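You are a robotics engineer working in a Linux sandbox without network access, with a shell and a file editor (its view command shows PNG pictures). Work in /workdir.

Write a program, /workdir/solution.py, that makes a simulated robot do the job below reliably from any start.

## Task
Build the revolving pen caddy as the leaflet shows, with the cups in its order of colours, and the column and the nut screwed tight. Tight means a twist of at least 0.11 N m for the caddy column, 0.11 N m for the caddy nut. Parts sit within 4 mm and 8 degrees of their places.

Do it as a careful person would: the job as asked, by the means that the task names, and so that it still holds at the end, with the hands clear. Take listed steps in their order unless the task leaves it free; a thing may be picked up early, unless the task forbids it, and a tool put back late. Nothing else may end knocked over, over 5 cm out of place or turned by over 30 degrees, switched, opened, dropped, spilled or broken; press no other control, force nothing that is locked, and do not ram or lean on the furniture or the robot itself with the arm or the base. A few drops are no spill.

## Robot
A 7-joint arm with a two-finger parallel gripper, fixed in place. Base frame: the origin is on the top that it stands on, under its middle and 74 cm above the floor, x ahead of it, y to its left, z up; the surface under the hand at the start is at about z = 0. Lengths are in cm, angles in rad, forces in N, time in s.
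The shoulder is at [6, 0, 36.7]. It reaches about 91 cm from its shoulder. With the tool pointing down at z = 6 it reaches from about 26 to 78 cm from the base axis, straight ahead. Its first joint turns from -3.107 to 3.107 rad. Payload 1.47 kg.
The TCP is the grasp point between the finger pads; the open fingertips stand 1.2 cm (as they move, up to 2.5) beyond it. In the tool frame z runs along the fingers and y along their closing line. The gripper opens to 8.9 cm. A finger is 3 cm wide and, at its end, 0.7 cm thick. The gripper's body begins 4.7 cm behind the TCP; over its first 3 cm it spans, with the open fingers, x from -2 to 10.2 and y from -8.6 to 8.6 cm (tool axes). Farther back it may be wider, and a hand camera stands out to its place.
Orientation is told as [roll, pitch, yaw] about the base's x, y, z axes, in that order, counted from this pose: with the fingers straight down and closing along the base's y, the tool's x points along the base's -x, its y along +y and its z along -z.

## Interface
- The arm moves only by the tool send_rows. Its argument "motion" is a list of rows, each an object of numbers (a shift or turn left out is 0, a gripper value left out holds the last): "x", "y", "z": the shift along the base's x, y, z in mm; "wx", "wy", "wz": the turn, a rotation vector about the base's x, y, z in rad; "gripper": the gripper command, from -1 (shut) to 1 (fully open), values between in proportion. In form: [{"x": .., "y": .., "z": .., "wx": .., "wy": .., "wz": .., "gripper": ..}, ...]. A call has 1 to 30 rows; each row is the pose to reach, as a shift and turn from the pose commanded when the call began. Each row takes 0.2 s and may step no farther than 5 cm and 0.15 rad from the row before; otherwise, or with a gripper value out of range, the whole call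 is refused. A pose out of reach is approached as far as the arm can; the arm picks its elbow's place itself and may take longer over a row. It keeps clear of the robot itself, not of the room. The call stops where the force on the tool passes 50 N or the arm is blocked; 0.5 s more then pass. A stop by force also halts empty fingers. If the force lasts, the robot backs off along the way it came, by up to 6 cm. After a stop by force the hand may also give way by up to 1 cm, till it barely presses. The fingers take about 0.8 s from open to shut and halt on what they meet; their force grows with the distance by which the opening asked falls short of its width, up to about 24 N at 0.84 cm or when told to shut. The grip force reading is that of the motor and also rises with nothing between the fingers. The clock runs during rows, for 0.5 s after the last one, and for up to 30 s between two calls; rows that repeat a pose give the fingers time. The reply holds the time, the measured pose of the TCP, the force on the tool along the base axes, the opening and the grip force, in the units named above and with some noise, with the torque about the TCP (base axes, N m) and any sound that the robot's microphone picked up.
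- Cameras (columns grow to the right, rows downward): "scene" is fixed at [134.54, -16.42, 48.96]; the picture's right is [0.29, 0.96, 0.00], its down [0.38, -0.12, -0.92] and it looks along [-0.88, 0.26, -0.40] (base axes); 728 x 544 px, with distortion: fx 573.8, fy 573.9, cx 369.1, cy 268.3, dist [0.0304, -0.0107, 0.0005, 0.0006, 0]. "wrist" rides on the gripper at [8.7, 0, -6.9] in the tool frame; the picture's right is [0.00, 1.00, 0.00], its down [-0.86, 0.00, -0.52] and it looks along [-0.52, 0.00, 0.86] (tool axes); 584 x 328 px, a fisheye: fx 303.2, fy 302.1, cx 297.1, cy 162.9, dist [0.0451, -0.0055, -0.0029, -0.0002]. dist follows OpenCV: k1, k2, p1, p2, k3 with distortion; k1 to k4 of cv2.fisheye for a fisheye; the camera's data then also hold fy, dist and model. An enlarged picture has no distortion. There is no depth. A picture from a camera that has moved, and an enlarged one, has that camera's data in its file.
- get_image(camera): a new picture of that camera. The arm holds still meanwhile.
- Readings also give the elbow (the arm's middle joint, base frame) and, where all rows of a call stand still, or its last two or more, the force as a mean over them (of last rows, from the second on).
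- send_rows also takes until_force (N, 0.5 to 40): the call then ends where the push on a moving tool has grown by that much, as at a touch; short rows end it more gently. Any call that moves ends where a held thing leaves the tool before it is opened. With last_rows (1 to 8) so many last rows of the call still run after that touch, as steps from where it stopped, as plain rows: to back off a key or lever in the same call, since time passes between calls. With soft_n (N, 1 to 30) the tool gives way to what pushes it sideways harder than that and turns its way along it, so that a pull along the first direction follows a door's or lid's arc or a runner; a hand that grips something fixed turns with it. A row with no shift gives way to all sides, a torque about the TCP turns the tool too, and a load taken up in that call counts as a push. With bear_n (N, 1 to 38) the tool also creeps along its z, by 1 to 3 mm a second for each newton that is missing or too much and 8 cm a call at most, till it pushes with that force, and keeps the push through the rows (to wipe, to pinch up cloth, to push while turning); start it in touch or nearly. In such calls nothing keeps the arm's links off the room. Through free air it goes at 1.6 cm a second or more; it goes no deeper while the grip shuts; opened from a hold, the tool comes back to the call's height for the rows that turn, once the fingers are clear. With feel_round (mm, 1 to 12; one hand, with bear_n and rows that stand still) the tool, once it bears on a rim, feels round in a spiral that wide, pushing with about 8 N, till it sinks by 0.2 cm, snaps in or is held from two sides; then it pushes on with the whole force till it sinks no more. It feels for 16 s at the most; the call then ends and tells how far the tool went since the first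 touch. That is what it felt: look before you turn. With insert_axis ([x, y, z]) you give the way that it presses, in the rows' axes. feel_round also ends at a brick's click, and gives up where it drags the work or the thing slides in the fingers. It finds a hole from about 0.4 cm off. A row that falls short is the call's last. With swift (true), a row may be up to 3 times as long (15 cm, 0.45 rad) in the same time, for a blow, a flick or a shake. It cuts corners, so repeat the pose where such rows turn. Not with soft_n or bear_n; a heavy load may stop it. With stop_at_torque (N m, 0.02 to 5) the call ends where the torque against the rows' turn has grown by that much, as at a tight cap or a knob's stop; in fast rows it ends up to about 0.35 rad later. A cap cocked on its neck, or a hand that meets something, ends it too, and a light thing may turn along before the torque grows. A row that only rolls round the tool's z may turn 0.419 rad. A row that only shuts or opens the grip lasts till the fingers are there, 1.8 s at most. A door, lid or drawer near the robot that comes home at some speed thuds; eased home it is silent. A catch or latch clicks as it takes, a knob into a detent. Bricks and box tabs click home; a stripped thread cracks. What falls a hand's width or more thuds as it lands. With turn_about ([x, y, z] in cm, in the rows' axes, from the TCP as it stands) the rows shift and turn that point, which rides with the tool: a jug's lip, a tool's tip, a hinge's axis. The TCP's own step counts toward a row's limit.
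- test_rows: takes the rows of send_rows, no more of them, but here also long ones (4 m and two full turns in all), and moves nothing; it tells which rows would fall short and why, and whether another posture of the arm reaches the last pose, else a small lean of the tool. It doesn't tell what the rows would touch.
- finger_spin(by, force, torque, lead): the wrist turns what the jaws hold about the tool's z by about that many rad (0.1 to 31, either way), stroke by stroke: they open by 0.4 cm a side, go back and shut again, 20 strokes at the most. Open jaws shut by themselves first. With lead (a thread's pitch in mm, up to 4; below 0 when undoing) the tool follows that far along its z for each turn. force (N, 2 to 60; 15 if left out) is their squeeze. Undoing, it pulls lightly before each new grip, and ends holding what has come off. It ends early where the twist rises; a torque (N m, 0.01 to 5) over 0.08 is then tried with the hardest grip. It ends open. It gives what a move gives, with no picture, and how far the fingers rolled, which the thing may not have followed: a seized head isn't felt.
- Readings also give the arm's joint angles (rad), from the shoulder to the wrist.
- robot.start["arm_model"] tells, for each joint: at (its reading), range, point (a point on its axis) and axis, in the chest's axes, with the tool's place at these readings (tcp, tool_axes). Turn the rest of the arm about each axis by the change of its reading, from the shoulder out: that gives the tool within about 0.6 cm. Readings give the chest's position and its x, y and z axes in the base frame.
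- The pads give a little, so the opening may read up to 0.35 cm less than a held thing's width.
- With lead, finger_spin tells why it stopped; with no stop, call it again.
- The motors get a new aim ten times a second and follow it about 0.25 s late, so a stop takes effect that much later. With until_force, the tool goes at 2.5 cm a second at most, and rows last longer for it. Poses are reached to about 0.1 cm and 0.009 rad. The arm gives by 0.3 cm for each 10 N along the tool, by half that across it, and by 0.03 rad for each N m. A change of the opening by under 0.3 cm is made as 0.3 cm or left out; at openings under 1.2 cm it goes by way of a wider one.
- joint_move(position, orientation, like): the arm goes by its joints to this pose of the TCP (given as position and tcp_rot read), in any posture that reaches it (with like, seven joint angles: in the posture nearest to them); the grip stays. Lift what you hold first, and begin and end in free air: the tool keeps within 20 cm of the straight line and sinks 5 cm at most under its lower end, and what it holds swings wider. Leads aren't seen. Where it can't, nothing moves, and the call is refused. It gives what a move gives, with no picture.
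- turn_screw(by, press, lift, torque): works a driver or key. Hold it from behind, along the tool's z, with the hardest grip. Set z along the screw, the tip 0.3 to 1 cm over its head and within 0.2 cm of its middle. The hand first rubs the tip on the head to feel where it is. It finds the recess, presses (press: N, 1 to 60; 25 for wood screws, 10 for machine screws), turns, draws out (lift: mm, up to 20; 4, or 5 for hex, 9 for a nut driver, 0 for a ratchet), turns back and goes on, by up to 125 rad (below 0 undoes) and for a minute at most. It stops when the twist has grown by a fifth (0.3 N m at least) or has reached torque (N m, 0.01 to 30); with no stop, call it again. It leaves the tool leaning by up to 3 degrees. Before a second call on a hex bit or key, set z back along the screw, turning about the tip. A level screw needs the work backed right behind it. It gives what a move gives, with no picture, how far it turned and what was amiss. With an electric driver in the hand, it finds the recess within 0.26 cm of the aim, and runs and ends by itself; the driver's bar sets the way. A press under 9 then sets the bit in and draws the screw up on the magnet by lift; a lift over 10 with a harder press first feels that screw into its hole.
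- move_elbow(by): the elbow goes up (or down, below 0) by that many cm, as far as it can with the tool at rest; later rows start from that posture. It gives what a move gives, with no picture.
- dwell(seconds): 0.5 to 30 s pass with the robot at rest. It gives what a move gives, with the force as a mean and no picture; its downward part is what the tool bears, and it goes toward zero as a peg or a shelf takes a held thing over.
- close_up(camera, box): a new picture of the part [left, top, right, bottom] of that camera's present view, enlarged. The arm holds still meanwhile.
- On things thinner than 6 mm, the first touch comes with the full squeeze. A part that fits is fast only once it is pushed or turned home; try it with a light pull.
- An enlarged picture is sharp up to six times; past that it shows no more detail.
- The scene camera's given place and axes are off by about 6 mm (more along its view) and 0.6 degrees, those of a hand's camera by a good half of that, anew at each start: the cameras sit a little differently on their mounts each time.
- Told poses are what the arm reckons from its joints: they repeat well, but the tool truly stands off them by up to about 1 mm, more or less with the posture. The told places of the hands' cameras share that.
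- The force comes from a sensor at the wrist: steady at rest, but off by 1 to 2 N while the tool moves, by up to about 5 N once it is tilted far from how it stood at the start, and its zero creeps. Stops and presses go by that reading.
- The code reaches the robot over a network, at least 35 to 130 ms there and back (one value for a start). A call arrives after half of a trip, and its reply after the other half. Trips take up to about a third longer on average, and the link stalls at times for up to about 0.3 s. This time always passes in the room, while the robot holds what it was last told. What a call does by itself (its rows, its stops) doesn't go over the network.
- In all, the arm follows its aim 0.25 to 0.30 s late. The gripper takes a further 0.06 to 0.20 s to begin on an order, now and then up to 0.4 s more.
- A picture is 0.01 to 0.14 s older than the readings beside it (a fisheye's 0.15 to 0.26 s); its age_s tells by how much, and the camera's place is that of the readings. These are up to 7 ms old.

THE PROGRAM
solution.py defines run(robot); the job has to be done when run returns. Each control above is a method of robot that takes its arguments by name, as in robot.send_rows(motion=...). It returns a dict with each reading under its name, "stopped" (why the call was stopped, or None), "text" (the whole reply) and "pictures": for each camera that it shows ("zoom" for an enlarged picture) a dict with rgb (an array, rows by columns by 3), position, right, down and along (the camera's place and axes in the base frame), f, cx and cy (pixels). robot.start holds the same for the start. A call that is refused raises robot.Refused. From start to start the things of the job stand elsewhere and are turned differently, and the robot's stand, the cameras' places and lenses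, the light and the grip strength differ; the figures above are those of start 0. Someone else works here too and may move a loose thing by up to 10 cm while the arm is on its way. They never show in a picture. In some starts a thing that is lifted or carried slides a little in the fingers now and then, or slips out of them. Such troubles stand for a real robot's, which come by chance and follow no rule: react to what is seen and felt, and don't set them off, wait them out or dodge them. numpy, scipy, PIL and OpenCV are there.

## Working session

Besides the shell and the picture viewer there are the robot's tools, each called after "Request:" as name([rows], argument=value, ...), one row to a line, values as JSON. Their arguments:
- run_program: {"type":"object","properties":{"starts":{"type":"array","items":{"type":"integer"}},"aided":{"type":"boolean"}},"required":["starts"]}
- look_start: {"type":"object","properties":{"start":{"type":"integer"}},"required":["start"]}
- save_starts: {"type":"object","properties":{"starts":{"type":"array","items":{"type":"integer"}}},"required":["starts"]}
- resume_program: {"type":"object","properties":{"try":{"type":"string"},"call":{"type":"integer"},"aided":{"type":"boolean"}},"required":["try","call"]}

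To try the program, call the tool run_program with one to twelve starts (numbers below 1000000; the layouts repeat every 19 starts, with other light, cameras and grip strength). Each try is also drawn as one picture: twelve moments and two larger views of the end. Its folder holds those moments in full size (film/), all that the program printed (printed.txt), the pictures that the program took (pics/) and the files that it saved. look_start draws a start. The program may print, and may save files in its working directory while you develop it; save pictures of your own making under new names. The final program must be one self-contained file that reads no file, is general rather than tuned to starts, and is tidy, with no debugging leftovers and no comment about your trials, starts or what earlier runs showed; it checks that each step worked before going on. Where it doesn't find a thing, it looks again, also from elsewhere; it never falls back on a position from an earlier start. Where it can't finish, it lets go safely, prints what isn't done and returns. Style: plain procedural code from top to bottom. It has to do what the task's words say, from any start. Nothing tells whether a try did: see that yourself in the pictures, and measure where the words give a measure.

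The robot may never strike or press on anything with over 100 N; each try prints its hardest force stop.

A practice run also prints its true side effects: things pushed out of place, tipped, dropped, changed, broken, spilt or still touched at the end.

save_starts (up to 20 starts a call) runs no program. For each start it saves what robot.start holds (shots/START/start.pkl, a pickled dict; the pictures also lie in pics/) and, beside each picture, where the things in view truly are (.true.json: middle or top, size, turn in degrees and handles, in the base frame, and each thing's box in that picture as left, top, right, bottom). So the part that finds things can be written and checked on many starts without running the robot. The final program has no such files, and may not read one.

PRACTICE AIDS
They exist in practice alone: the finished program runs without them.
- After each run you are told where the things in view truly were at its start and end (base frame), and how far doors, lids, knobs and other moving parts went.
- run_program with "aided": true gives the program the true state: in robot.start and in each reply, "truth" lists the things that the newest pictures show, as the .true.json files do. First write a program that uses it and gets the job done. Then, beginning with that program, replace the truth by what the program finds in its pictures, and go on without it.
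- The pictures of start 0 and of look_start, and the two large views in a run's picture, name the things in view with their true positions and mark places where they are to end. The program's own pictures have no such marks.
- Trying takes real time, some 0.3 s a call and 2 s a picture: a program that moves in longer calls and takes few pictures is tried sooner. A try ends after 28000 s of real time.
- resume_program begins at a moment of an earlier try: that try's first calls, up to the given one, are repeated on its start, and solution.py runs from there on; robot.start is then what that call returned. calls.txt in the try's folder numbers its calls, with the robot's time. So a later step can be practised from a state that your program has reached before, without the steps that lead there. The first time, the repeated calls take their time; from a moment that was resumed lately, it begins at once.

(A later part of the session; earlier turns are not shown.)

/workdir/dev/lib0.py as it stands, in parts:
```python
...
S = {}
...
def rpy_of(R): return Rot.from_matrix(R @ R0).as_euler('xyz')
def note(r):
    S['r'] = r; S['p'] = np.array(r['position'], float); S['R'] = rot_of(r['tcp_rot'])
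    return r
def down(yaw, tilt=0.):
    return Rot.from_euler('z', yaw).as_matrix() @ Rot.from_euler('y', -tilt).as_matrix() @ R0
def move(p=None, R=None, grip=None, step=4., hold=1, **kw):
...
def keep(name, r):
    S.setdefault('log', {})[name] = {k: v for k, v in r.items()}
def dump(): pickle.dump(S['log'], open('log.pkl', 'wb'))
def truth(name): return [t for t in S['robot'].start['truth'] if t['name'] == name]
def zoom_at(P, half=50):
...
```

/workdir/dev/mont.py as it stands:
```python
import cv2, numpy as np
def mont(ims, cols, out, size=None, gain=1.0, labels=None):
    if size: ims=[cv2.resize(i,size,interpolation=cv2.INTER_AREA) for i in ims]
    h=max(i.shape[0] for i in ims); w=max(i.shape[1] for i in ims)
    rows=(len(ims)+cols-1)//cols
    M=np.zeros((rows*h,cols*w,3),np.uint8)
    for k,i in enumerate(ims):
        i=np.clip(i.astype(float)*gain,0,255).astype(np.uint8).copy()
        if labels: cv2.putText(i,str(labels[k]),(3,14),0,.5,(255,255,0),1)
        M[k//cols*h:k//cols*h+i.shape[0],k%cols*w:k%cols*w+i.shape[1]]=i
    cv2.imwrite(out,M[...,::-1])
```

View /workdir/dev/a.png

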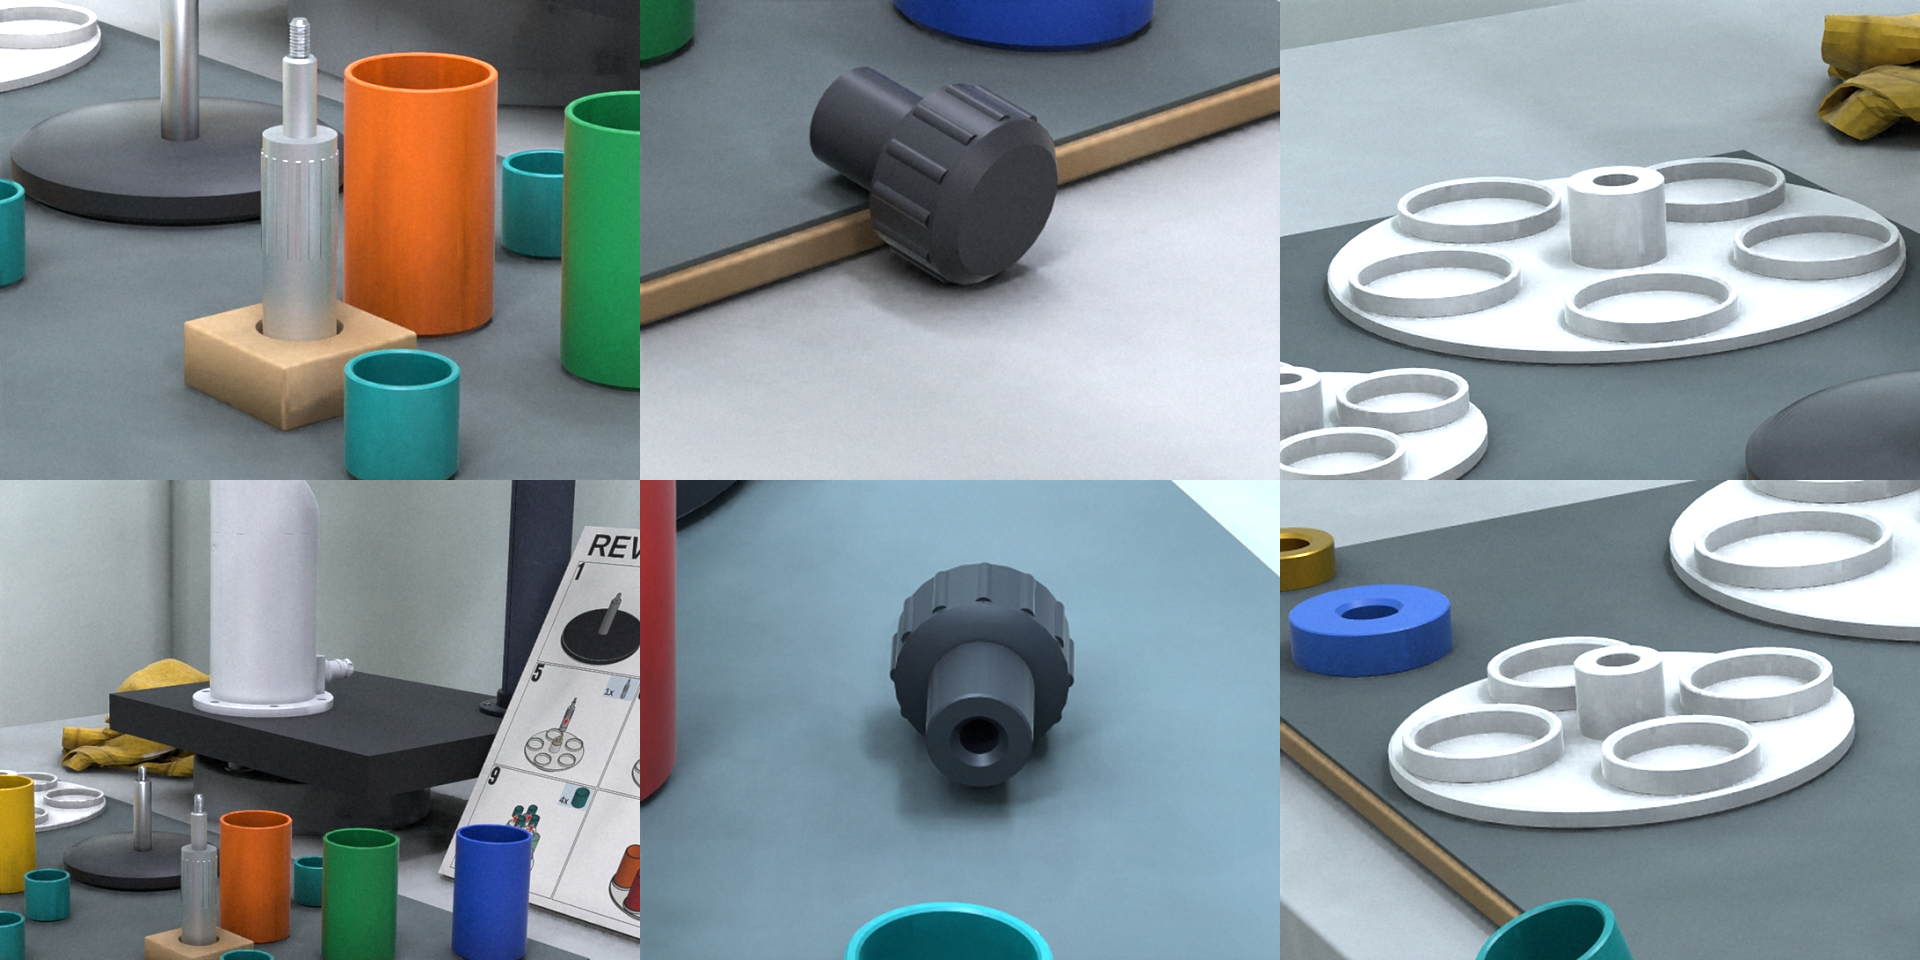

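```bash
cd /workdir; cat > dev/t1.py <<'EOF'
import pickle,sys,cv2,numpy as np;sys.path.insert(0,'dev')
from mont import *
def proj(c,P):
    v=(np.array(P,float)-c['position'])@np.array([c['right'],c['down'],c['along']]).T
    return np.array([c['cx'],c['cy']])+c['f']*v[...,:2]/v[...,2:]
def back(c,u,z):
    d=np.array([(u[0]-c['cx'])/c['f'],(u[1]-c['cy'])/c['f'],1])@np.array([c['right'],c['down'],c['along']])
    return c['position']+d*(z-c['position'][2])/d[2]
C=lambda s:pickle.load(open(f'shots/{s}/start.pkl','rb'))['pictures']['scene']
for s,pts in [(6,[(293,112),(424,162),(474,101)]),(0,[(212,182),(220,215),(373,207),(346,176)]),(2,[(62,206),(112,258),(322,203)]),(10,[(395,237),(435,333),(551,309)])]:
    print(s,[back(C(s),u,10).round(1) for u in pts])
ims=[]
for s in [0,2,6,10,15,17]:
    c=C(s);im=np.clip(c['rgb']*1.6,0,255).astype(np.uint8).copy()
    for z in (10,6):
        cv2.polylines(im,[proj(c,[[14,14,z],[14,-14,z],[-25,-14,z],[-25,14,z]][::1]).astype(np.int32)],True,(255,0,0),1)
    ims.append(im)
mont(ims,3,'dev/a.png',(600,450))
EOF
python3 dev/t1.py
```

```text
6 [array([ 12.4, -12.7,  10. ]), array([12.7, 21.5, 10. ]), array([-12.3,  22.4,  10. ])]
0 [array([-15.3, -13.6,  10. ]), array([ 12.9, -13.2,  10. ]), array([17. , 19.9, 10. ]), array([-11.2,  21. ,  10. ])]
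2 [array([ -9.8, -13.7,  10. ]), array([ 14. , -14.6,  10. ]), array([16.7, 20.2, 10. ])]
10 [array([ 14.7, -14. ,  10. ]), array([15.7, 21. , 10. ]), array([-12.6,  20.3,  10. ])]
```

```bash
cd /workdir; cat >> dev/t1.py <<'EOF'
ims=[]
for s in [0,2,6,10,15,17]:
    c=C(s);im=np.clip(c['rgb']*1.6,0,255).astype(np.uint8).copy()
    for z in (10,6):
        cv2.polylines(im,[proj(c,[[14,21.5,z],[14,-14,z],[-13,-14,z],[-13,21.5,z]][::1]).astype(np.int32)],True,(255,0,0),1)
    cv2.polylines(im,[proj(c,[[-8.5,17.5,10],[-8.5,17.5,70]]).astype(np.int32)],True,(255,255,0),1)
    u=proj(c,[0,4,12]).astype(int); x=np.clip(u[0]-180,0,728-360);y=np.clip(u[1]-150,0,544-270)
    ims.append(im[y:y+270,x:x+360])
mont(ims,3,'dev/a.png',(480,360))
EOF
python3 dev/t1.py >/dev/null
```

```text
(no output)
```

View /workdir/dev/a.png

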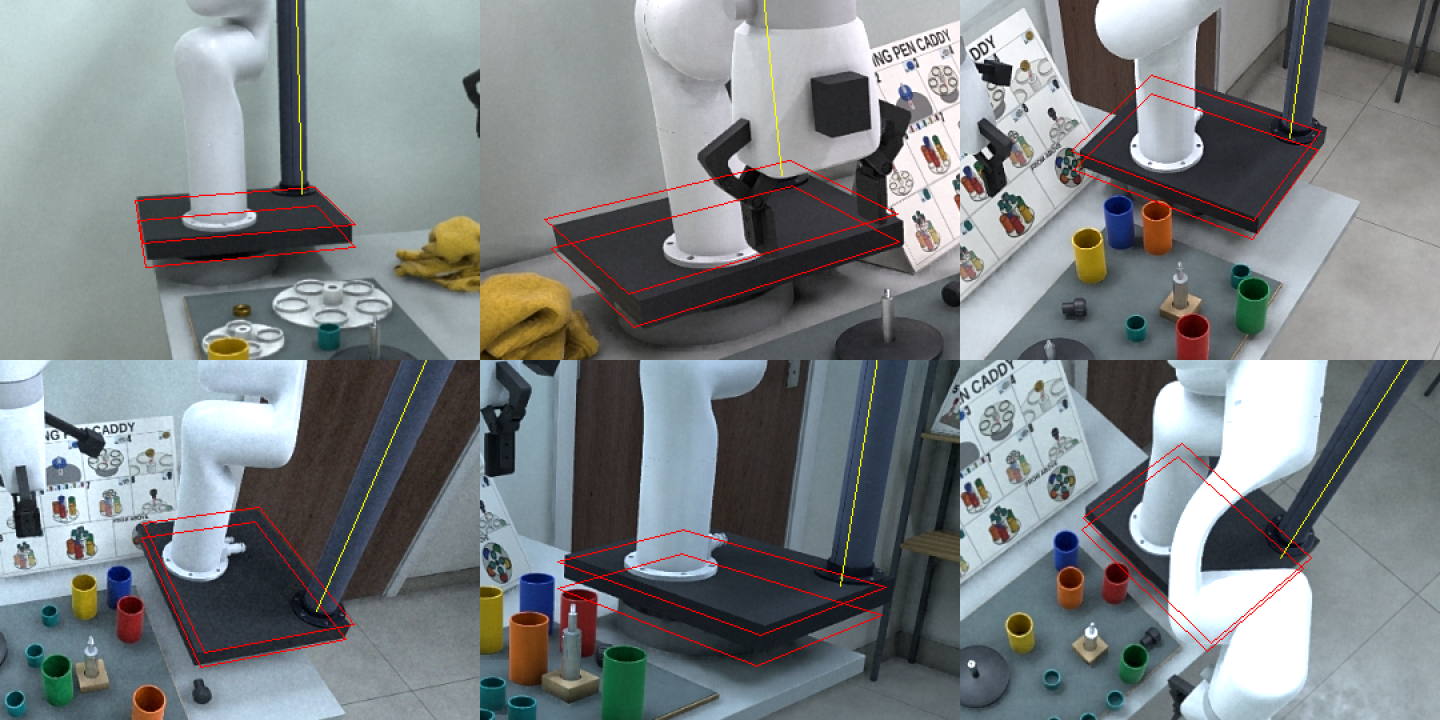

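```bash
cd /workdir
cat > dev/kin0.py <<'EOF'
def turn(axis, a):
    K = np.cross(np.eye(3), axis)
    a = np.asarray(a)[..., None, None]
    return np.eye(3) + np.sin(a) * K + (1 - np.cos(a)) * (K @ K)
def load_arm(start):
    m = start['arm_model']; c = np.array(start['chest position'])
    S['at'] = np.array(m['at']); S['lim'] = np.array(m['range'])
    S['pt'] = np.array(m['point']) + c; S['ax'] = np.array(m['axis']); S['ax'] /= np.linalg.norm(S['ax'], axis=1)[:, None]
    S['tcp'] = np.array(m['tcp']) + c; S['tR'] = Rot.from_matrix(np.array(m['tool_axes']).T).as_matrix()
def fk(q):
    q = np.atleast_2d(q); n = len(q)
    R = np.tile(np.eye(3), (n, 1, 1)); t = np.zeros((n, 3)); P = []; A = []
    for i in range(7):
        p = R @ S['pt'][i] + t; P.append(p); A.append(R @ S['ax'][i])
        R = R @ turn(S['ax'][i], q[:, i] - S['at'][i]); t = p - R @ S['pt'][i]
    return R @ S['tcp'] + t, R @ S['tR'], np.stack(P, 1), np.stack(A, 1)
def ik(p, R):
    p = np.atleast_2d(p); R = R.reshape(-1, 3, 3); n = len(p)
    w = p - 24.7 * R[:, :, 2]
    q = np.tile([0, 0., 0, 1.9, 0, 1.2, 0], (n, 1)); q[:, 0] = np.arctan2(w[:, 1], w[:, 0] - 6)
    _, Rq, _, _ = fk(q)
    q[:, 6] = np.arctan2(np.sum(R[:, :, 0] * Rq[:, :, 1], 1), np.sum(R[:, :, 0] * Rq[:, :, 0], 1))
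    free = np.array([1, 1, 0, 1, 1, 1, 1.])
    for it in range(40):
        pq, Rq, P, A = fk(q)
        e = np.c_[p - pq, 25 * Rot.from_matrix(R @ Rq.transpose(0, 2, 1)).as_rotvec()]
        J = np.concatenate([np.cross(A, pq[:, None] - P), 25 * A], 2).transpose(0, 2, 1) * free
        d = (J.transpose(0, 2, 1) @ np.linalg.solve(J @ J.transpose(0, 2, 1) + 4 * np.eye(6), e[..., None]))[..., 0]
        q += d / np.maximum(1, np.abs(d).max(1) / .4)[:, None]
        q[:, 6] = (q[:, 6] + np.pi) % (2 * np.pi) - np.pi
        q[:, :6] = np.clip(q[:, :6], S['lim'][:6, 0], S['lim'][:6, 1])
    return q, np.linalg.norm(e, axis=1)
def jm(p, R):
    q, e = ik(np.array(p, float), R)
    r = note(S['robot'].joint_move(position=[float(x) for x in p], orientation=[float(x) for x in rpy_of(R)], like=[float(x) for x in q[0]]))
    print('jm', r['clock'], q[0].round(2), e.round(2), r['joint angles'], r['stopped']); return r
def tip(w): return 5.5 * np.sqrt(1 - ((w / 2 - .95) / 5.5) ** 2) - 3.04
EOF
cat > dev/e3.py <<'EOF'
def brief(tag, r):
    t = [l for l in r['text'].split('\n') if not l.startswith(('elbow', 'chest', 'joint angles', 'truth', 'tcp_rot', 'joints allow'))]
    print(tag, ' | '.join(t)[:700]); return r
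def exact(p, R):
    move(p, R); move(p, R)
def grab(c, ztip, w, yaw, hi=24):
    jm([c[0], c[1], hi], down(yaw))
    p = [c[0], c[1], ztip + tip(w)]
    move([c[0], c[1], p[2] + 3], down(yaw), grip=w + 1.6); exact([c[0], c[1], p[2] + 1], down(yaw))
    brief('down', move(p, down(yaw), until_force=6))
    brief('shut', move(grip=0, hold=0))
    brief('up', move([c[0], c[1], hi]))
def put(c, z0, z1, w, yaw, hi=24, release=True):
    jm([c[0], c[1], hi], down(yaw))
    exact([c[0], c[1], z0], down(yaw))
    keep('hold%d' % len(S.get('log', {})), zoom_at(S['p'] - [0, 0, 3], 100))
    brief('ins', move([c[0], c[1], z1], down(yaw), step=.5, until_force=6))
    if release: let(c, w, hi)
def let(c, w, hi):
    brief('open', move(grip=w + 1.2, hold=0))
    move([c[0], c[1], hi])
    r = zoom_at([c[0], c[1], 8], 80); keep('after%d' % len(S['log']), r)
    print([(t['name'], t['centre'], t['yaw'], t['tilt']) for t in r['truth'] if np.hypot(t['centre'][0] - c[0], t['centre'][1] - c[1]) < 8])
def run(robot):
    S['robot'] = robot; note(robot.start); load_arm(robot.start)
    T = lambda n: np.array(truth(n)[0]['centre'])
    F = T('caddy foot'); Y = np.pi
    try:
        grab(T('bearing ring'), 1.1, 4.2, Y); put(F, 9.5 + tip(4.2) + .3, 4.3, 4.2, Y)
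        grab(T('large deck'), 2.1, 3, Y); put(F, 9.5 + tip(3) + 1.3, 5, 3, Y)
        grab(T('brass collar'), 1.1, 2.8, Y); put(F, 9.5 + tip(2.8) + .3, 7, 2.8, Y)
        grab(T('caddy column'), 6, 2.2, Y + np.pi / 2); put(F, 9.5 + tip(2.2) + 4.8, 13, 2.2, Y, release=False)
        for k in range(3):
            r = brief('spin', note(robot.finger_spin(by=20, force=15, torque=0.16, lead=1.0)))
            print([(t['name'], t['centre'], t['yaw'], t['tilt']) for t in robot.get_image(camera='scene')['truth'] if np.hypot(t['centre'][0] - F[0], t['centre'][1] - F[1]) < 8])
            if 'twist' in r['text']: break
        let(F, 2.2, 28)
    finally:
        dump()
EOF
cat dev/lib0.py dev/kin0.py dev/e3.py > solution.py
```

```text
(no output)
```

Request:
run_program(starts=[1], aided=true)

```text
start 1: the program ran to its end; ended at 189 s after 64 calls; force stops 0; side effects: none; picture: runs/006_start1/film.png
truly, at the start (base frame, cm): bearing ring middle [52.1, -14.4, 1.5], turned -99.0 degrees; large deck middle [30.5, -13.5, 2.5], turned 90.0 degrees; brass collar middle [52.5, -22.8, 1.4], turned 37.0 degrees; small deck middle [46.5, -3.5, 2.1], turned 90.0 degrees; red pen cup middle [33.0, 39.0, 4.9], turned 90.0 degrees; yellow pen cup middle [40.4, 23.9, 4.9], turned -89.0 degrees; green pen cup middle [43.9, 50.0, 2.4], turned -2.0 degrees; blue pen cup middle [24.5, 39.0, 4.9], turned 90.0 degrees; orange pen cup middle [34.7, 31.9, 4.9], turned 147.0 degrees; clip pot middle [51.4, 33.9, 2.4], turned -98.0 degrees; clip pot middle [45.4, 5.5, 2.4], turned 8.0 degrees; clip pot middle [31.8, 46.2, 1.5], turned -109.0 degrees; clip pot middle [25.8, 19.7, 2.4], turned 111.0 degrees; caddy column middle [41.5, 30.0, 6.8], turned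 90.0 degrees; caddy nut middle [26.8, 26.6, 2.4], turned 159.0 degrees; caddy foot middle [31.5, 10.0, 5.0], turned 90.0 degrees
truly, at the end (base frame, cm): large deck middle [31.6, 10.0, 5.3], turned 88.0 degrees; brass collar middle [31.6, 9.9, 7.4], turned 39.0 degrees; small deck middle [46.5, -3.5, 2.1], turned 90.0 degrees; red pen cup middle [33.0, 39.0, 4.9], turned 90.0 degrees; yellow pen cup middle [40.4, 23.9, 4.9], turned -89.0 degrees; green pen cup middle [43.9, 50.0, 2.4], turned -2.0 degrees; blue pen cup middle [24.5, 39.0, 4.9], turned 90.0 degrees; orange pen cup middle [34.7, 31.9, 4.9], turned 147.0 degrees; clip pot middle [51.4, 33.9, 2.4], turned -98.0 degrees; clip pot middle [45.4, 5.5, 2.4], turned 8.0 degrees; clip pot middle [31.8, 46.2, 1.5], turned -109.0 degrees; clip pot middle [25.8, 19.7, 2.4], turned 111.0 degrees; caddy column middle [31.5, 10.0, 13.5], turned 8.0 degrees; caddy nut middle [26.7, 26.9, 2.4], turned 99.0 degrees; caddy foot middle [31.5, 10.0, 5.0], turned 90.0 degrees; caddy kit board middle [36.5, 10.0, 1.5], turned 90.0 degrees
 7.4], 39.0, 0), ('caddy foot', [31.5, 10.0, 5.0], 90.0, 0)]
jm 68.5 [ 0.7   0.09  0.    2.19  0.    0.85 -0.87] [0.] [0.649, 0.098, 0.052, 2.192, -0.003, 0.855, -0.869] None
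down clock: 73.4 | position: [41.45, 29.95, 8.39] | contact_force: [0.4, -0.3, -0.1] | wrist_torque: [0.04, 0.07, 0.0] | grip_width: 3.95 | finger_force: 0.0
shut clock: 74.9 | position: [41.45, 29.95, 8.4] | contact_force: [0.1, -0.2, 0.3] | mean force: [0.27, -0.16, 0.21] | wrist_torque: [0.01, 0.02, 0.01] | grip_width: 2.21 | finger_force: 28.1
up clock: 76.5 | position: [41.51, 30.0, 23.96] | contact_force: [-0.1, 0.1, -0.6] | wrist_torque: [-0.02, -0.02, 0.01] | grip_width: 2.21 | finger_force: 27.4
jm 78.7 [ 0.37 -0.58  0.    2.83  0.    0.9   0.37] [0.] [0.34, -0.583, 0.033, 2.829, 0.026, 0.897, 0.347] None
ins clock: 82.6 | position: [31.45, 10.05, 15.53] | contact_force: [-1.3, 3.0, -1.3] | wrist_torque: [0.06, 0.08, 0.0] | grip_width: 2.21 | finger_force: 27.6 | stopped in row 5: the force on the tool changed by as much as was asked; the commanded pose now lies on the row's line, as far along as the tool got
spin clock: 143.6 | position: [31.54, 10.03, 15.18] | contact_force: [0.4, 0.1, 0.2] | mean force: [0.35, 0.0, 0.13] | wrist_torque: [-0.02, 0.06, 0.0] | grip_width: 3.28 | finger_force: 0.1 | fingers rolled: 18.5 | strokes: 7
[('bearing ring', [31.5, 9.9, 3.1], -100.0, 0), ('large deck', [31.6, 10.0, 5.3], 88.0, 0), ('brass collar', [31.6, 9.9, 7.4], 39.0, 0), ('caddy column', [31.5, 10.0, 13.6], 19.0, 0), ('caddy foot', [31.5, 10.0, 5.0], 90.0, 0)]
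spin clock: 186.3 | position: [31.58, 10.01, 15.08] | contact_force: [0.2, -0.1, 0.1] | mean force: [0.27, 0.0, 0.22] | wrist_torque: [0.02, 0.04, 0.0] | grip_width: 3.36 | finger_force: 0.0 | fingers rolled: 6.318 | strokes: 5 | stopped: the twist at the wrist rose to the torque asked for
[('bearing ring', [31.5, 9.9, 3.1], -100.0, 0), ('large deck', [31.6, 10.0, 5.3], 88.0, 0), ('brass collar', [31.6, 9.9, 7.4], 39.0, 0), ('caddy column', [31.5, 10.0, 13.5], 8.0, 0), ('caddy foot', [31.5, 10.0, 5.0], 90.0, 0)]
open clock: 187.3 | position: [31.58, 10.01, 15.08] | contact_force: [0.5, 0.1, 0.1] | mean force: [0.26, -0.03, 0.17] | wrist_torque: [-0.02, 0.08, 0.0] | grip_width: 3.36 | finger_force: 0.0
[('bearing ring', [31.5, 9.9, 3.1], -100.0, 0), ('large deck', [31.6, 10.0, 5.3], 88.0, 0), ('brass collar', [31.6, 9.9, 7.4], 39.0, 0), ('caddy column', [31.5, 10.0, 13.5], 8.0, 0), ('caddy foot', [31.5, 10.0, 5.0], 90.0, 0)]
```

```bash
cd /workdir; cut -c1-330 runs/006_start1/printed.txt | sed 's/wrist_torque[^|]*|//; s/contact_//' | head -28; python3 -c "
import pickle,sys;sys.path.insert(0,'dev')
from mont import *
L=pickle.load(open('runs/006_start1/log.pkl','rb'))
mont([r['pictures']['zoom']['rgb'] for k,r in L.items()],4,'dev/a.png',(440,440),1.3)
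"; ls -la --time-style=full-iso runs/006_start1 | head
```

```text
jm 3.1 [-0.3   0.15  0.    2.12  0.    0.87 -0.3 ] [0.] [-0.251, 0.152, -0.054, 2.119, 0.009, 0.874, -0.309] None
down clock: 8.2 | position: [52.07, -14.35, 3.39] | force: [-0.1, -0.1, -0.2] |  grip_width: 5.8 | finger_force: 0.1
shut clock: 10.0 | position: [52.08, -14.35, 3.4] | force: [-0.2, -0.2, 0.1] | mean force: [-0.09, -0.14, 0.1] |  grip_width: 4.17 | finger_force: 27.6
up clock: 12.0 | position: [52.14, -14.47, 24.07] | force: [0.2, -0.6, -0.3] |  grip_width: 4.17 | finger_force: 27.2
jm 13.8 [ 0.37 -0.58  0.    2.83  0.    0.9   0.37] [0.] [0.36, -0.585, 0.016, 2.831, 0.012, 0.897, 0.363] None
ins clock: 20.3 | position: [31.54, 9.93, 4.95] | force: [0.3, -0.2, -0.3] |  grip_width: 4.12 | finger_force: 26.6 | stopped in row 17: the force on the tool changed by as much as was asked; the commanded pose now lies on the row's line, as far along as the tool got
open clock: 21.9 | position: [31.54, 9.93, 4.95] | force: [0.0, -0.2, -0.4] | mean force: [0.07, -0.17, -0.1] |  grip_width: 5.43 | finger_force: 0.0
[('bearing ring', [31.5, 9.9, 3.1], -100.0, 0), ('caddy foot', [31.5, 10.0, 5.0], 90.0, 0)]
jm 25.7 [-0.5  -0.56  0.    2.81  0.    0.89 -0.5 ] [0.] [-0.503, -0.565, -0.007, 2.819, 0.002, 0.883, -0.511] None
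down clock: 30.8 | position: [30.47, -13.52, 4.54] | force: [0.3, -0.4, 0.1] |  grip_width: 4.65 | finger_force: 0.0
shut clock: 32.6 | position: [30.48, -13.51, 4.54] | force: [0.5, 0.3, 0.4] | mean force: [0.11, -0.31, 0.55] |  grip_width: 3.19 | finger_force: 28.2
up clock: 34.4 | position: [30.5, -13.37, 23.95] | force: [0.2, -0.3, -2.0] |  grip_width: 3.19 | finger_force: 28.0
jm 36.2 [ 0.37 -0.58  0.    2.83  0.    0.9   0.37] [0.] [0.361, -0.585, 0.012, 2.829, 0.009, 0.895, 0.361] None
ins clock: 42.0 | position: [31.54, 10.0, 7.67] | force: [0.7, -0.2, -1.9] |  grip_width: 3.19 | finger_force: 28.5 | stopped in row 13: the force on the tool changed by as much as was asked; the commanded pose now lies on the row's line, as far along as the tool got
open clock: 43.1 | position: [31.54, 10.0, 7.67] | force: [0.3, 0.0, 0.0] | mean force: [0.48, -0.27, -0.52] |  grip_width: 4.17 | finger_force: 0.1
[('bearing ring', [31.5, 9.9, 3.1], -100.0, 0), ('large deck', [31.6, 10.0, 5.3], 88.0, 0), ('caddy foot', [31.5, 10.0, 5.0], 90.0, 0)]
jm 47.6 [-0.46  0.25  0.    1.98  0.    0.91 -0.46] [0.] [-0.435, 0.25, -0.017, 1.988, 0.003, 0.902, -0.452] None
down clock: 53.5 | position: [52.56, -22.72, 3.53] | force: [0.2, -0.3, 0.0] |  grip_width: 4.45 | finger_force: 0.0
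shut clock: 54.8 | position: [52.5, -22.8, 3.53] | force: [-0.1, -0.3, 0.2] | mean force: [0.28, -0.25, 0.13] |  grip_width: 2.77 | finger_force: 27.6
up clock: 56.8 | position: [52.53, -22.78, 24.02] | force: [0.1, -0.1, -0.6] |  grip_width: 2.77 | finger_force: 27.7
jm 58.6 [ 0.37 -0.58  0.    2.83  0.    0.9   0.37] [0.] [0.363, -0.586, 0.007, 2.833, 0.012, 0.895, 0.358] None
ins clock: 63.3 | position: [31.52, 9.97, 9.5] | force: [0.4, 0.2, -0.4] |  grip_width: 2.77 | finger_force: 27.5 | stopped in row 8: the force on the tool changed by as much as was asked; the commanded pose now lies on the row's line, as far along as the tool got
open clock: 64.3 | position: [31.52, 9.98, 9.5] | force: [0.2, -0.1, 0.0] | mean force: [0.22, -0.04, -0.01] |  grip_width: 3.95 | finger_force: 0.1
[('bearing ring', [31.5, 9.9, 3.1], -100.0, 0), ('large deck', [31.6, 10.0, 5.3], 88.0, 0), ('brass collar', [31.5, 10.0, 7.4], 39.0, 0), ('caddy foot', [31.5, 10.0, 5.0], 90.0, 0)]
jm 68.5 [ 0.7   0.09  0.    2.19  0.    0.85 -0.87] [0.] [0.649, 0.098, 0.052, 2.192, -0.003, 0.855, -0.869] None
down clock: 73.4 | position: [41.45, 29.95, 8.39] | force: [0.4, -0.3, -0.1] |  grip_width: 3.95 | finger_force: 0.0
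shut clock: 74.9 | position: [41.45, 29.95, 8.4] | force: [0.1, -0.2, 0.3] | mean force: [0.27, -0.16, 0.21] |  grip_width: 2.21 | finger_force: 28.1
up clock: 76.5 | position: [41.51, 30.0, 23.96] | force: [-0.1, 0.1, -0.6] |  grip_width: 2.21 | finger_force: 27.4
total 9232
drwxr-xr-x  4 agent agent    4096 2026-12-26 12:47:20.095667507 +0000 .
drwxr-xr-x 10 agent agent    4096 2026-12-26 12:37:21.063642241 +0000 ..
-rw-r--r--  1 agent agent    1277 1970-01-01 00:00:00.000000000 +0000 calls.txt
drwxr-xr-x  2 agent agent    4096 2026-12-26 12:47:20.087667507 +0000 film
-rw-r--r--  1 agent agent 1206314 1970-01-01 00:00:00.000000000 +0000 film.png
-rw-r--r--  1 agent agent 8207557 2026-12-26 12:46:39.825258356 +0000 log.pkl
drwxr-xr-x  2 agent agent    4096 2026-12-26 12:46:39.813842267 +0000 pics
-rw-r--r--  1 agent agent    6557 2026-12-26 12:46:39.819665808 +0000 printed.txt
-rw-r--r--  1 agent agent    6288 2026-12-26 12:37:21.071204004 +0000 solution.py
```

View /workdir/dev/a.png

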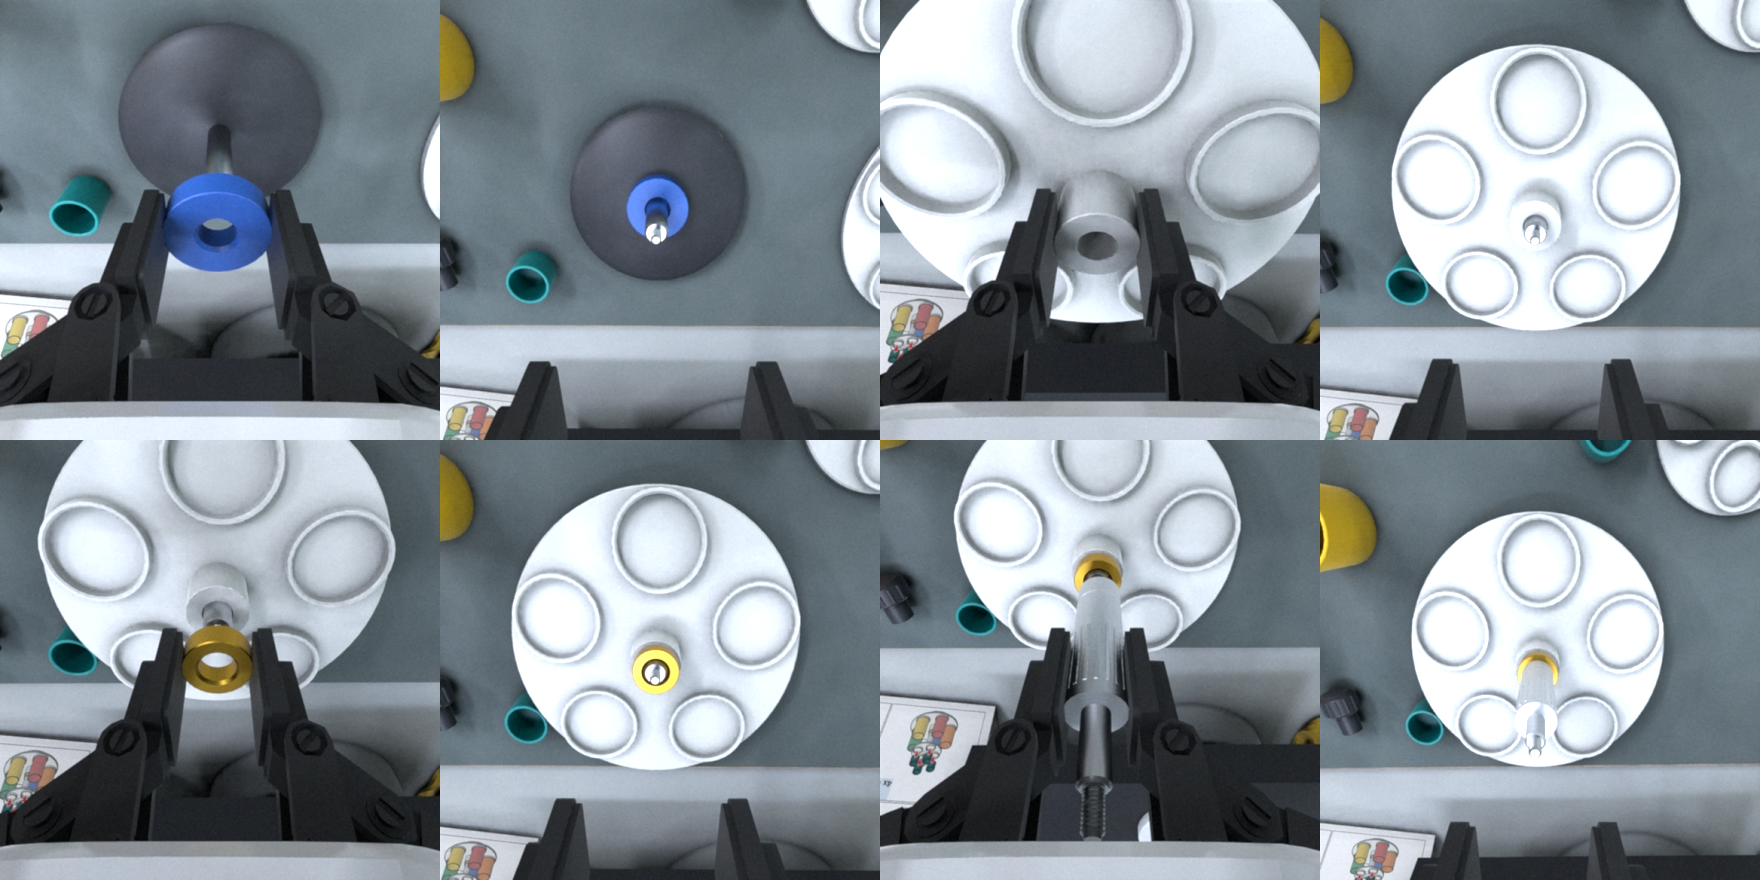

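```bash
cd /workdir
cat > dev/e4.py <<'EOF'
import re
def run(robot):
    S['robot'] = robot; note(robot.start); load_arm(robot.start)
    out = []
    def at(az, r, z): return np.array([6 + r * np.cos(az), r * np.sin(az), z])
    def ori(az, spin, tilt): return Rot.from_rotvec(tilt * np.array([-np.sin(az), np.cos(az), 0])).as_matrix() @ down(az + np.pi - spin)
    def row(p, R): return dict(zip(('x','y','z','wx','wy','wz'), map(float, np.r_[(p - S['p']) * 10, Rot.from_matrix(R @ S['R'].T).as_rotvec()])))
    for az in (0, -1.5, .5):
        for spin in (0, .8, 1.57, -1.57, 2.7):
            if az != 0 and spin in (.8, -1.57): continue
            jm(at(az, 36, 32), ori(az, spin, 0))
            for z in (3.5, 9, 13, 21):
                line = []
                for tilt in (0, 15, 30, 45):
                    R = ori(az, spin, np.radians(tilt))
                    t = robot.test_rows(motion=[row(at(az, 32, z), R), row(at(az, 8, z), R)])['text']
                    out.append((az, spin, z, tilt, t))
                    m = re.search(r'row (\d): (.*?); short by ([\d.]+) cm and ([\d.]+)', t)
                    line.append('%s:%.1f(%s)' % (m[1], 8 + float(m[3]), m[2][:22]) if m else t[:30])
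                print(az, spin, z, line)
    jm(at(0, 60, 25), ori(0, 0, 0))
    for z in (2.5, 4.5):
        for tilt in (0, -10, -20, -30, -40, -50):
            R = ori(0, 0, np.radians(tilt))
            print(z, tilt, robot.test_rows(motion=[row(at(0, 65, z), R), row(at(0, 90, z), R)])['text'][:120])
    pickle.dump(out, open('reach.pkl', 'wb'))
    print('\n' * 40)
EOF
cat dev/lib0.py dev/kin0.py dev/e4.py > solution.py
```

```text
(no output)
```

Request:
run_program(starts=[17])

```text
start 17: the program ran to its end; ended at 48 s after 200 calls; force stops 0; side effects: none; picture: runs/007_start17/film.png
truly, at the start (base frame, cm): bearing ring middle [75.4, 18.9, 1.2], turned 5.0 degrees; large deck middle [73.5, -4.5, 2.5], turned 180.0 degrees; brass collar middle [76.0, 10.7, 1.4], turned 38.0 degrees; small deck middle [61.5, 14.8, 2.1], turned -48.0 degrees; red pen cup middle [18.4, 0.9, 4.9], turned 63.0 degrees; yellow pen cup middle [38.8, -3.3, 4.9], turned -29.0 degrees; green pen cup middle [27.4, 15.2, 4.9], turned 172.0 degrees; blue pen cup middle [21.0, -10.5, 4.9], turned 180.0 degrees; orange pen cup middle [25.6, -4.1, 4.9], turned -180.0 degrees; clip pot middle [34.0, 17.7, 2.4], turned 79.0 degrees; clip pot middle [45.8, 14.0, 2.4], turned 180.0 degrees; clip pot middle [40.6, 17.6, 2.4], turned 48.0 degrees; clip pot middle [40.0, 6.8, 2.4], turned 22.0 degrees; caddy column middle [30.0, 6.5, 6.8], turned 180.0 degrees; caddy nut middle [20.3, 12.9, 2.4], turned -60.0 degrees; caddy kit board middle [50.0, 1.5, 1.5], turned 180.0 degrees
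truly, at the end (base frame, cm): bearing ring middle [75.4, 18.9, 1.2], turned 5.0 degrees; large deck middle [73.5, -4.5, 2.5], turned 180.0 degrees; brass collar middle [76.0, 10.7, 1.4], turned 38.0 degrees; small deck middle [61.5, 14.8, 2.1], turned -48.0 degrees; red pen cup middle [18.4, 0.9, 4.9], turned 63.0 degrees; yellow pen cup middle [38.8, -3.3, 4.9], turned -29.0 degrees; green pen cup middle [27.4, 15.2, 4.9], turned 172.0 degrees; blue pen cup middle [21.0, -10.5, 4.9], turned 180.0 degrees; orange pen cup middle [25.6, -4.1, 4.9], turned -180.0 degrees; clip pot middle [34.0, 17.7, 2.4], turned 79.0 degrees; clip pot middle [45.8, 14.0, 2.4], turned 180.0 degrees; clip pot middle [40.6, 17.6, 2.4], turned 48.0 degrees; clip pot middle [40.0, 6.8, 2.4], turned 22.0 degrees; caddy column middle [30.0, 6.5, 6.8], turned 180.0 degrees; caddy nut middle [20.3, 12.9, 2.4], turned -60.0 degrees; caddy foot middle [50.0, -3.5, 5.0], turned 180.0 degrees
)', '2:13.7(the arm would meet the)', '2:11.9(the arm would meet the)', '2:11.0(the arm would meet the)']
jm 42.7 [ 0.5  -0.36  0.    2.42  0.    1.08  2.7 ] [0.] [0.476, -0.363, 0.021, 2.424, 0.009, 1.08, 2.693] None
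0.5 2.7 3.5 ['2:18.2(the arm would meet the)', '2:15.3(the arm would meet the)', '2:13.7(the arm would meet the)', '2:12.9(the arm would meet the)']
0.5 2.7 9 ['2:20.5(the arm would meet the)', '2:15.0(the arm would meet the)', '2:14.9(the arm would meet the)', '2:14.1(the arm would meet the)']
0.5 2.7 13 ['2:20.8(joint 4 at its end (1 )', '2:13.9(joint 4 at its end (1 )', '2:11.0(the arm would meet the)', '2:9.8(the arm would meet the)']
0.5 2.7 21 ['2:16.5(joint 4, 7 at its end )', '2:13.6(the arm would meet the)', '2:10.6(the arm would meet the)', '2:8.3(the arm would meet the)']
jm 47.5 [0.   0.51 0.   1.58 0.   1.06 0.  ] [0.] [-0.002, 0.508, 0.003, 1.576, -0.002, 1.059, 0.002] None
2.5 0 would fall short: row 2 (row 2: the arm is stretched; short by 18.1 cm and 0.0 rad; no clear posture reaches the last po
2.5 -10 would fall short: row 2 (row 2: the arm is stretched; short by 14.2 cm and 0.0 rad; no clear posture reaches the last po
2.5 -20 would fall short: row 2 (row 2: the arm is stretched; short by 10.9 cm and 0.0 rad; no clear posture reaches the last po
2.5 -30 would fall short: row 2 (row 2: the arm is stretched; short by 8.3 cm and 0.0 rad; no clear posture reaches the last pos
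2.5 -40 would fall short: row 2 (row 2: the arm is stretched; short by 6.6 cm and 0.0 rad; no clear posture reaches the last pos
2.5 -50 would fall short: row 2 (row 2: the arm is stretched; short by 6.0 cm and 0.0 rad; no clear posture reaches the last pos
4.5 0 would fall short: row 2 (row 2: the arm is stretched; short by 18.0 cm and 0.0 rad; no clear posture reaches the last po
4.5 -10 would fall short: row 2 (row 2: the arm is stretched; short by 13.9 cm and 0.0 rad; no clear posture reaches the last po
4.5 -20 would fall short: row 2 (row 2: the arm is stretched; short by 10.5 cm and 0.0 rad; no clear posture reaches the last po
4.5 -30 would fall short: row 2 (row 2: the arm is stretched; short by 7.8 cm and 0.0 rad; no clear posture reaches the last pos
4.5 -40 would fall short: row 2 (row 2: the arm is stretched; short by 6.0 cm and 0.0 rad; no clear posture reaches the last pos
4.5 -50 would fall short: row 2 (row 2: the arm is stretched; short by 5.2 cm and 0.0 rad; no clear posture reaches the last pos
```

```bash
cd /workdir; grep -v "^jm" runs/007_start17/printed.txt | grep . | sed "s/'//g" | cut -c1-170
```

```text
0 0 3.5 [2:14.0(the arm would meet the), 2:11.7(the arm would meet the), 2:9.2(the arm would meet the), every row is in reach]
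0 0 9 [2:18.7(the arm would meet the), 2:10.5(joint 4 at its end (1 ), 2:9.8(the arm would meet the), 2:9.9(the arm would meet the)]
0 0 13 [2:17.6(joint 4 at its end (1 ), 2:11.2(the arm would meet the), 2:8.8(the arm would meet the), 2:8.7(the arm would meet the)]
0 0 21 [2:12.9(joint 2, 4 at its end ), 2:10.1(the arm would meet the), every row is in reach, every row is in reach]
0 0.8 3.5 [2:14.5(the arm would meet the), 2:12.5(the arm would meet the), 2:11.4(the arm would meet the), 2:11.3(the arm would meet the)]
0 0.8 9 [2:18.7(the arm would meet the), 2:14.0(joint 4 at its end (1 ), 2:12.5(the arm would meet the), 2:11.9(the arm would meet the)]
0 0.8 13 [2:17.6(joint 4 at its end (1 ), 2:13.9(joint 4 at its end (1 ), 2:12.7(the arm would meet the), 2:11.9(the arm would meet the)]
0 0.8 21 [2:12.9(joint 2, 4 at its end ), 2:11.9(the arm would meet the), 2:11.6(the arm would meet the), 2:10.9(the arm would meet the)]
0 1.57 3.5 [2:18.4(the arm would meet the), 2:15.0(the arm would meet the), 2:12.8(the arm would meet the), 2:12.3(the arm would meet the)]
0 1.57 9 [2:18.7(the arm would meet the), 2:14.3(the arm would meet the), 2:13.5(the arm would meet the), 2:12.9(the arm would meet the)]
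0 1.57 13 [2:18.8(the arm would meet the), 2:14.3(the arm would meet the), 2:13.4(the arm would meet the), 2:12.5(the arm would meet the)]
0 1.57 21 [2:15.5(the arm would meet the), 2:13.7(the arm would meet the), 2:12.4(the arm would meet the), 2:11.3(the arm would meet the)]
0 -1.57 3.5 [2:18.4(the arm would meet the), 2:15.0(the arm would meet the), 2:12.8(the arm would meet the), 2:12.3(the arm would meet the)]
0 -1.57 9 [2:18.8(the arm would meet the), 2:14.3(the arm would meet the), 2:13.5(the arm would meet the), 2:12.9(the arm would meet the)]
0 -1.57 13 [2:17.4(joint 4 at its end (1 ), 2:14.2(the arm would meet the), 2:13.4(the arm would meet the), 2:12.5(the arm would meet the)]
0 -1.57 21 [2:15.5(the arm would meet the), 2:13.7(the arm would meet the), 2:12.2(the arm would meet the), 2:11.3(the arm would meet the)]
0 2.7 3.5 [2:18.4(the arm would meet the), 2:15.2(the arm would meet the), 2:12.5(the arm would meet the), 2:9.6(the arm would meet the)]
0 2.7 9 [2:20.5(the arm would meet the), 2:14.0(joint 4 at its end (1 ), 2:11.6(the arm would meet the), 2:10.8(the arm would meet the)]
0 2.7 13 [2:20.8(joint 4 at its end (1 ), 2:14.0(joint 4 at its end (1 ), 2:11.2(the arm would meet the), 2:10.5(the arm would meet the)]
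0 2.7 21 [2:16.5(joint 4, 7 at its end ), 2:13.6(the arm would meet the), 2:10.7(the arm would meet the), 2:9.1(the arm would meet the)]
-1.5 0 3.5 [2:15.7(the arm would meet the), 2:14.1(the arm would meet the), 2:13.4(the arm would meet the), 2:12.8(the arm would meet the)]
-1.5 0 9 [2:18.7(the arm would meet the), 2:15.4(the arm would meet the), 2:15.5(the arm would meet the), 2:15.5(the arm would meet the)]
-1.5 0 13 [2:20.8(joint 4 at its end (1 ), 2:14.0(joint 4 at its end (1 ), every row is in reach, every row is in reach]
-1.5 0 21 [2:17.0(the arm would meet the), 2:10.1(the arm would meet the), every row is in reach, every row is in reach]
-1.5 1.57 3.5 [2:21.8(the arm would meet the), 2:19.4(the arm would meet the), 2:18.0(the arm would meet the), 2:17.6(the arm would meet the)]
-1.5 1.57 9 [2:19.2(the arm would meet the), 2:18.9(the arm would meet the), 2:17.7(the arm would meet the), 2:11.1(the arm would meet the)]
-1.5 1.57 13 [2:20.8(joint 4 at its end (1 ), 2:14.0(joint 4 at its end (1 ), 2:11.8(the arm would meet the), 2:10.8(the arm would meet the)]
-1.5 1.57 21 [2:17.0(the arm would meet the), 2:13.6(the arm would meet the), 2:11.6(the arm would meet the), 2:10.6(the arm would meet the)]
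-1.5 2.7 3.5 [2:22.1(the arm would meet the), 2:16.4(the arm would meet the), 2:15.6(the arm would meet the), 2:15.2(the arm would meet the)]
-1.5 2.7 9 [2:19.8(joint 4, 7 at its end ), 2:17.3(the arm would meet the), 2:17.1(the arm would meet the), 2:16.4(the arm would meet the)]
-1.5 2.7 13 [2:20.8(joint 4 at its end (1 ), 2:14.0(joint 4 at its end (1 ), 2:10.7(the arm would meet the), 2:11.9(the arm would meet the)]
-1.5 2.7 21 [2:17.0(the arm would meet the), 2:13.9(the arm would meet the), 2:11.3(the arm would meet the), 2:9.4(the arm would meet the)]
0.5 0 3.5 [2:14.3(the arm would meet the), 2:12.8(the arm would meet the), 2:11.9(the arm would meet the), 2:11.0(the arm would meet the)]
0.5 0 9 [2:17.0(joint 4 at its end (1 ), 2:13.7(joint 4 at its end (1 ), 2:13.7(the arm would meet the), 2:13.7(the arm would meet the)]
0.5 0 13 [2:18.8(the arm would meet the), 2:11.3(the arm would meet the), 2:9.0(the arm would meet the), 2:9.0(the arm would meet the)]
0.5 0 21 [2:12.9(joint 2, 4 at its end ), 2:10.1(the arm would meet the), every row is in reach, every row is in reach]
0.5 1.57 3.5 [2:18.3(the arm would meet the), 2:15.6(the arm would meet the), 2:14.3(the arm would meet the), 2:13.8(the arm would meet the)]
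0.5 1.57 9 [2:18.8(the arm would meet the), 2:15.2(the arm would meet the), 2:14.4(the arm would meet the), 2:12.6(the arm would meet the)]
0.5 1.57 13 [2:17.5(joint 4 at its end (1 ), 2:14.0(joint 4 at its end (1 ), 2:13.2(the arm would meet the), 2:12.2(the arm would meet the)]
0.5 1.57 21 [2:15.2(the arm would meet the), 2:13.7(the arm would meet the), 2:11.9(the arm would meet the), 2:11.0(the arm would meet the)]
0.5 2.7 3.5 [2:18.2(the arm would meet the), 2:15.3(the arm would meet the), 2:13.7(the arm would meet the), 2:12.9(the arm would meet the)]
0.5 2.7 9 [2:20.5(the arm would meet the), 2:15.0(the arm would meet the), 2:14.9(the arm would meet the), 2:14.1(the arm would meet the)]
0.5 2.7 13 [2:20.8(joint 4 at its end (1 ), 2:13.9(joint 4 at its end (1 ), 2:11.0(the arm would meet the), 2:9.8(the arm would meet the)]
0.5 2.7 21 [2:16.5(joint 4, 7 at its end ), 2:13.6(the arm would meet the), 2:10.6(the arm would meet the), 2:8.3(the arm would meet the)]
2.5 0 would fall short: row 2 (row 2: the arm is stretched; short by 18.1 cm and 0.0 rad; no clear posture reaches the last po
2.5 -10 would fall short: row 2 (row 2: the arm is stretched; short by 14.2 cm and 0.0 rad; no clear posture reaches the last po
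2.5 -20 would fall short: row 2 (row 2: the arm is stretched; short by 10.9 cm and 0.0 rad; no clear posture reaches the last po
2.5 -30 would fall short: row 2 (row 2: the arm is stretched; short by 8.3 cm and 0.0 rad; no clear posture reaches the last pos
2.5 -40 would fall short: row 2 (row 2: the arm is stretched; short by 6.6 cm and 0.0 rad; no clear posture reaches the last pos
2.5 -50 would fall short: row 2 (row 2: the arm is stretched; short by 6.0 cm and 0.0 rad; no clear posture reaches the last pos
4.5 0 would fall short: row 2 (row 2: the arm is stretched; short by 18.0 cm and 0.0 rad; no clear posture reaches the last po
4.5 -10 would fall short: row 2 (row 2: the arm is stretched; short by 13.9 cm and 0.0 rad; no clear posture reaches the last po
4.5 -20 would fall short: row 2 (row 2: the arm is stretched; short by 10.5 cm and 0.0 rad; no clear posture reaches the last po
4.5 -30 would fall short: row 2 (row 2: the arm is stretched; short by 7.8 cm and 0.0 rad; no clear posture reaches the last pos
4.5 -40 would fall short: row 2 (row 2: the arm is stretched; short by 6.0 cm and 0.0 rad; no clear posture reaches the last pos
4.5 -50 would fall short: row 2 (row 2: the arm is stretched; short by 5.2 cm and 0.0 rad; no clear posture reaches the last pos
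```

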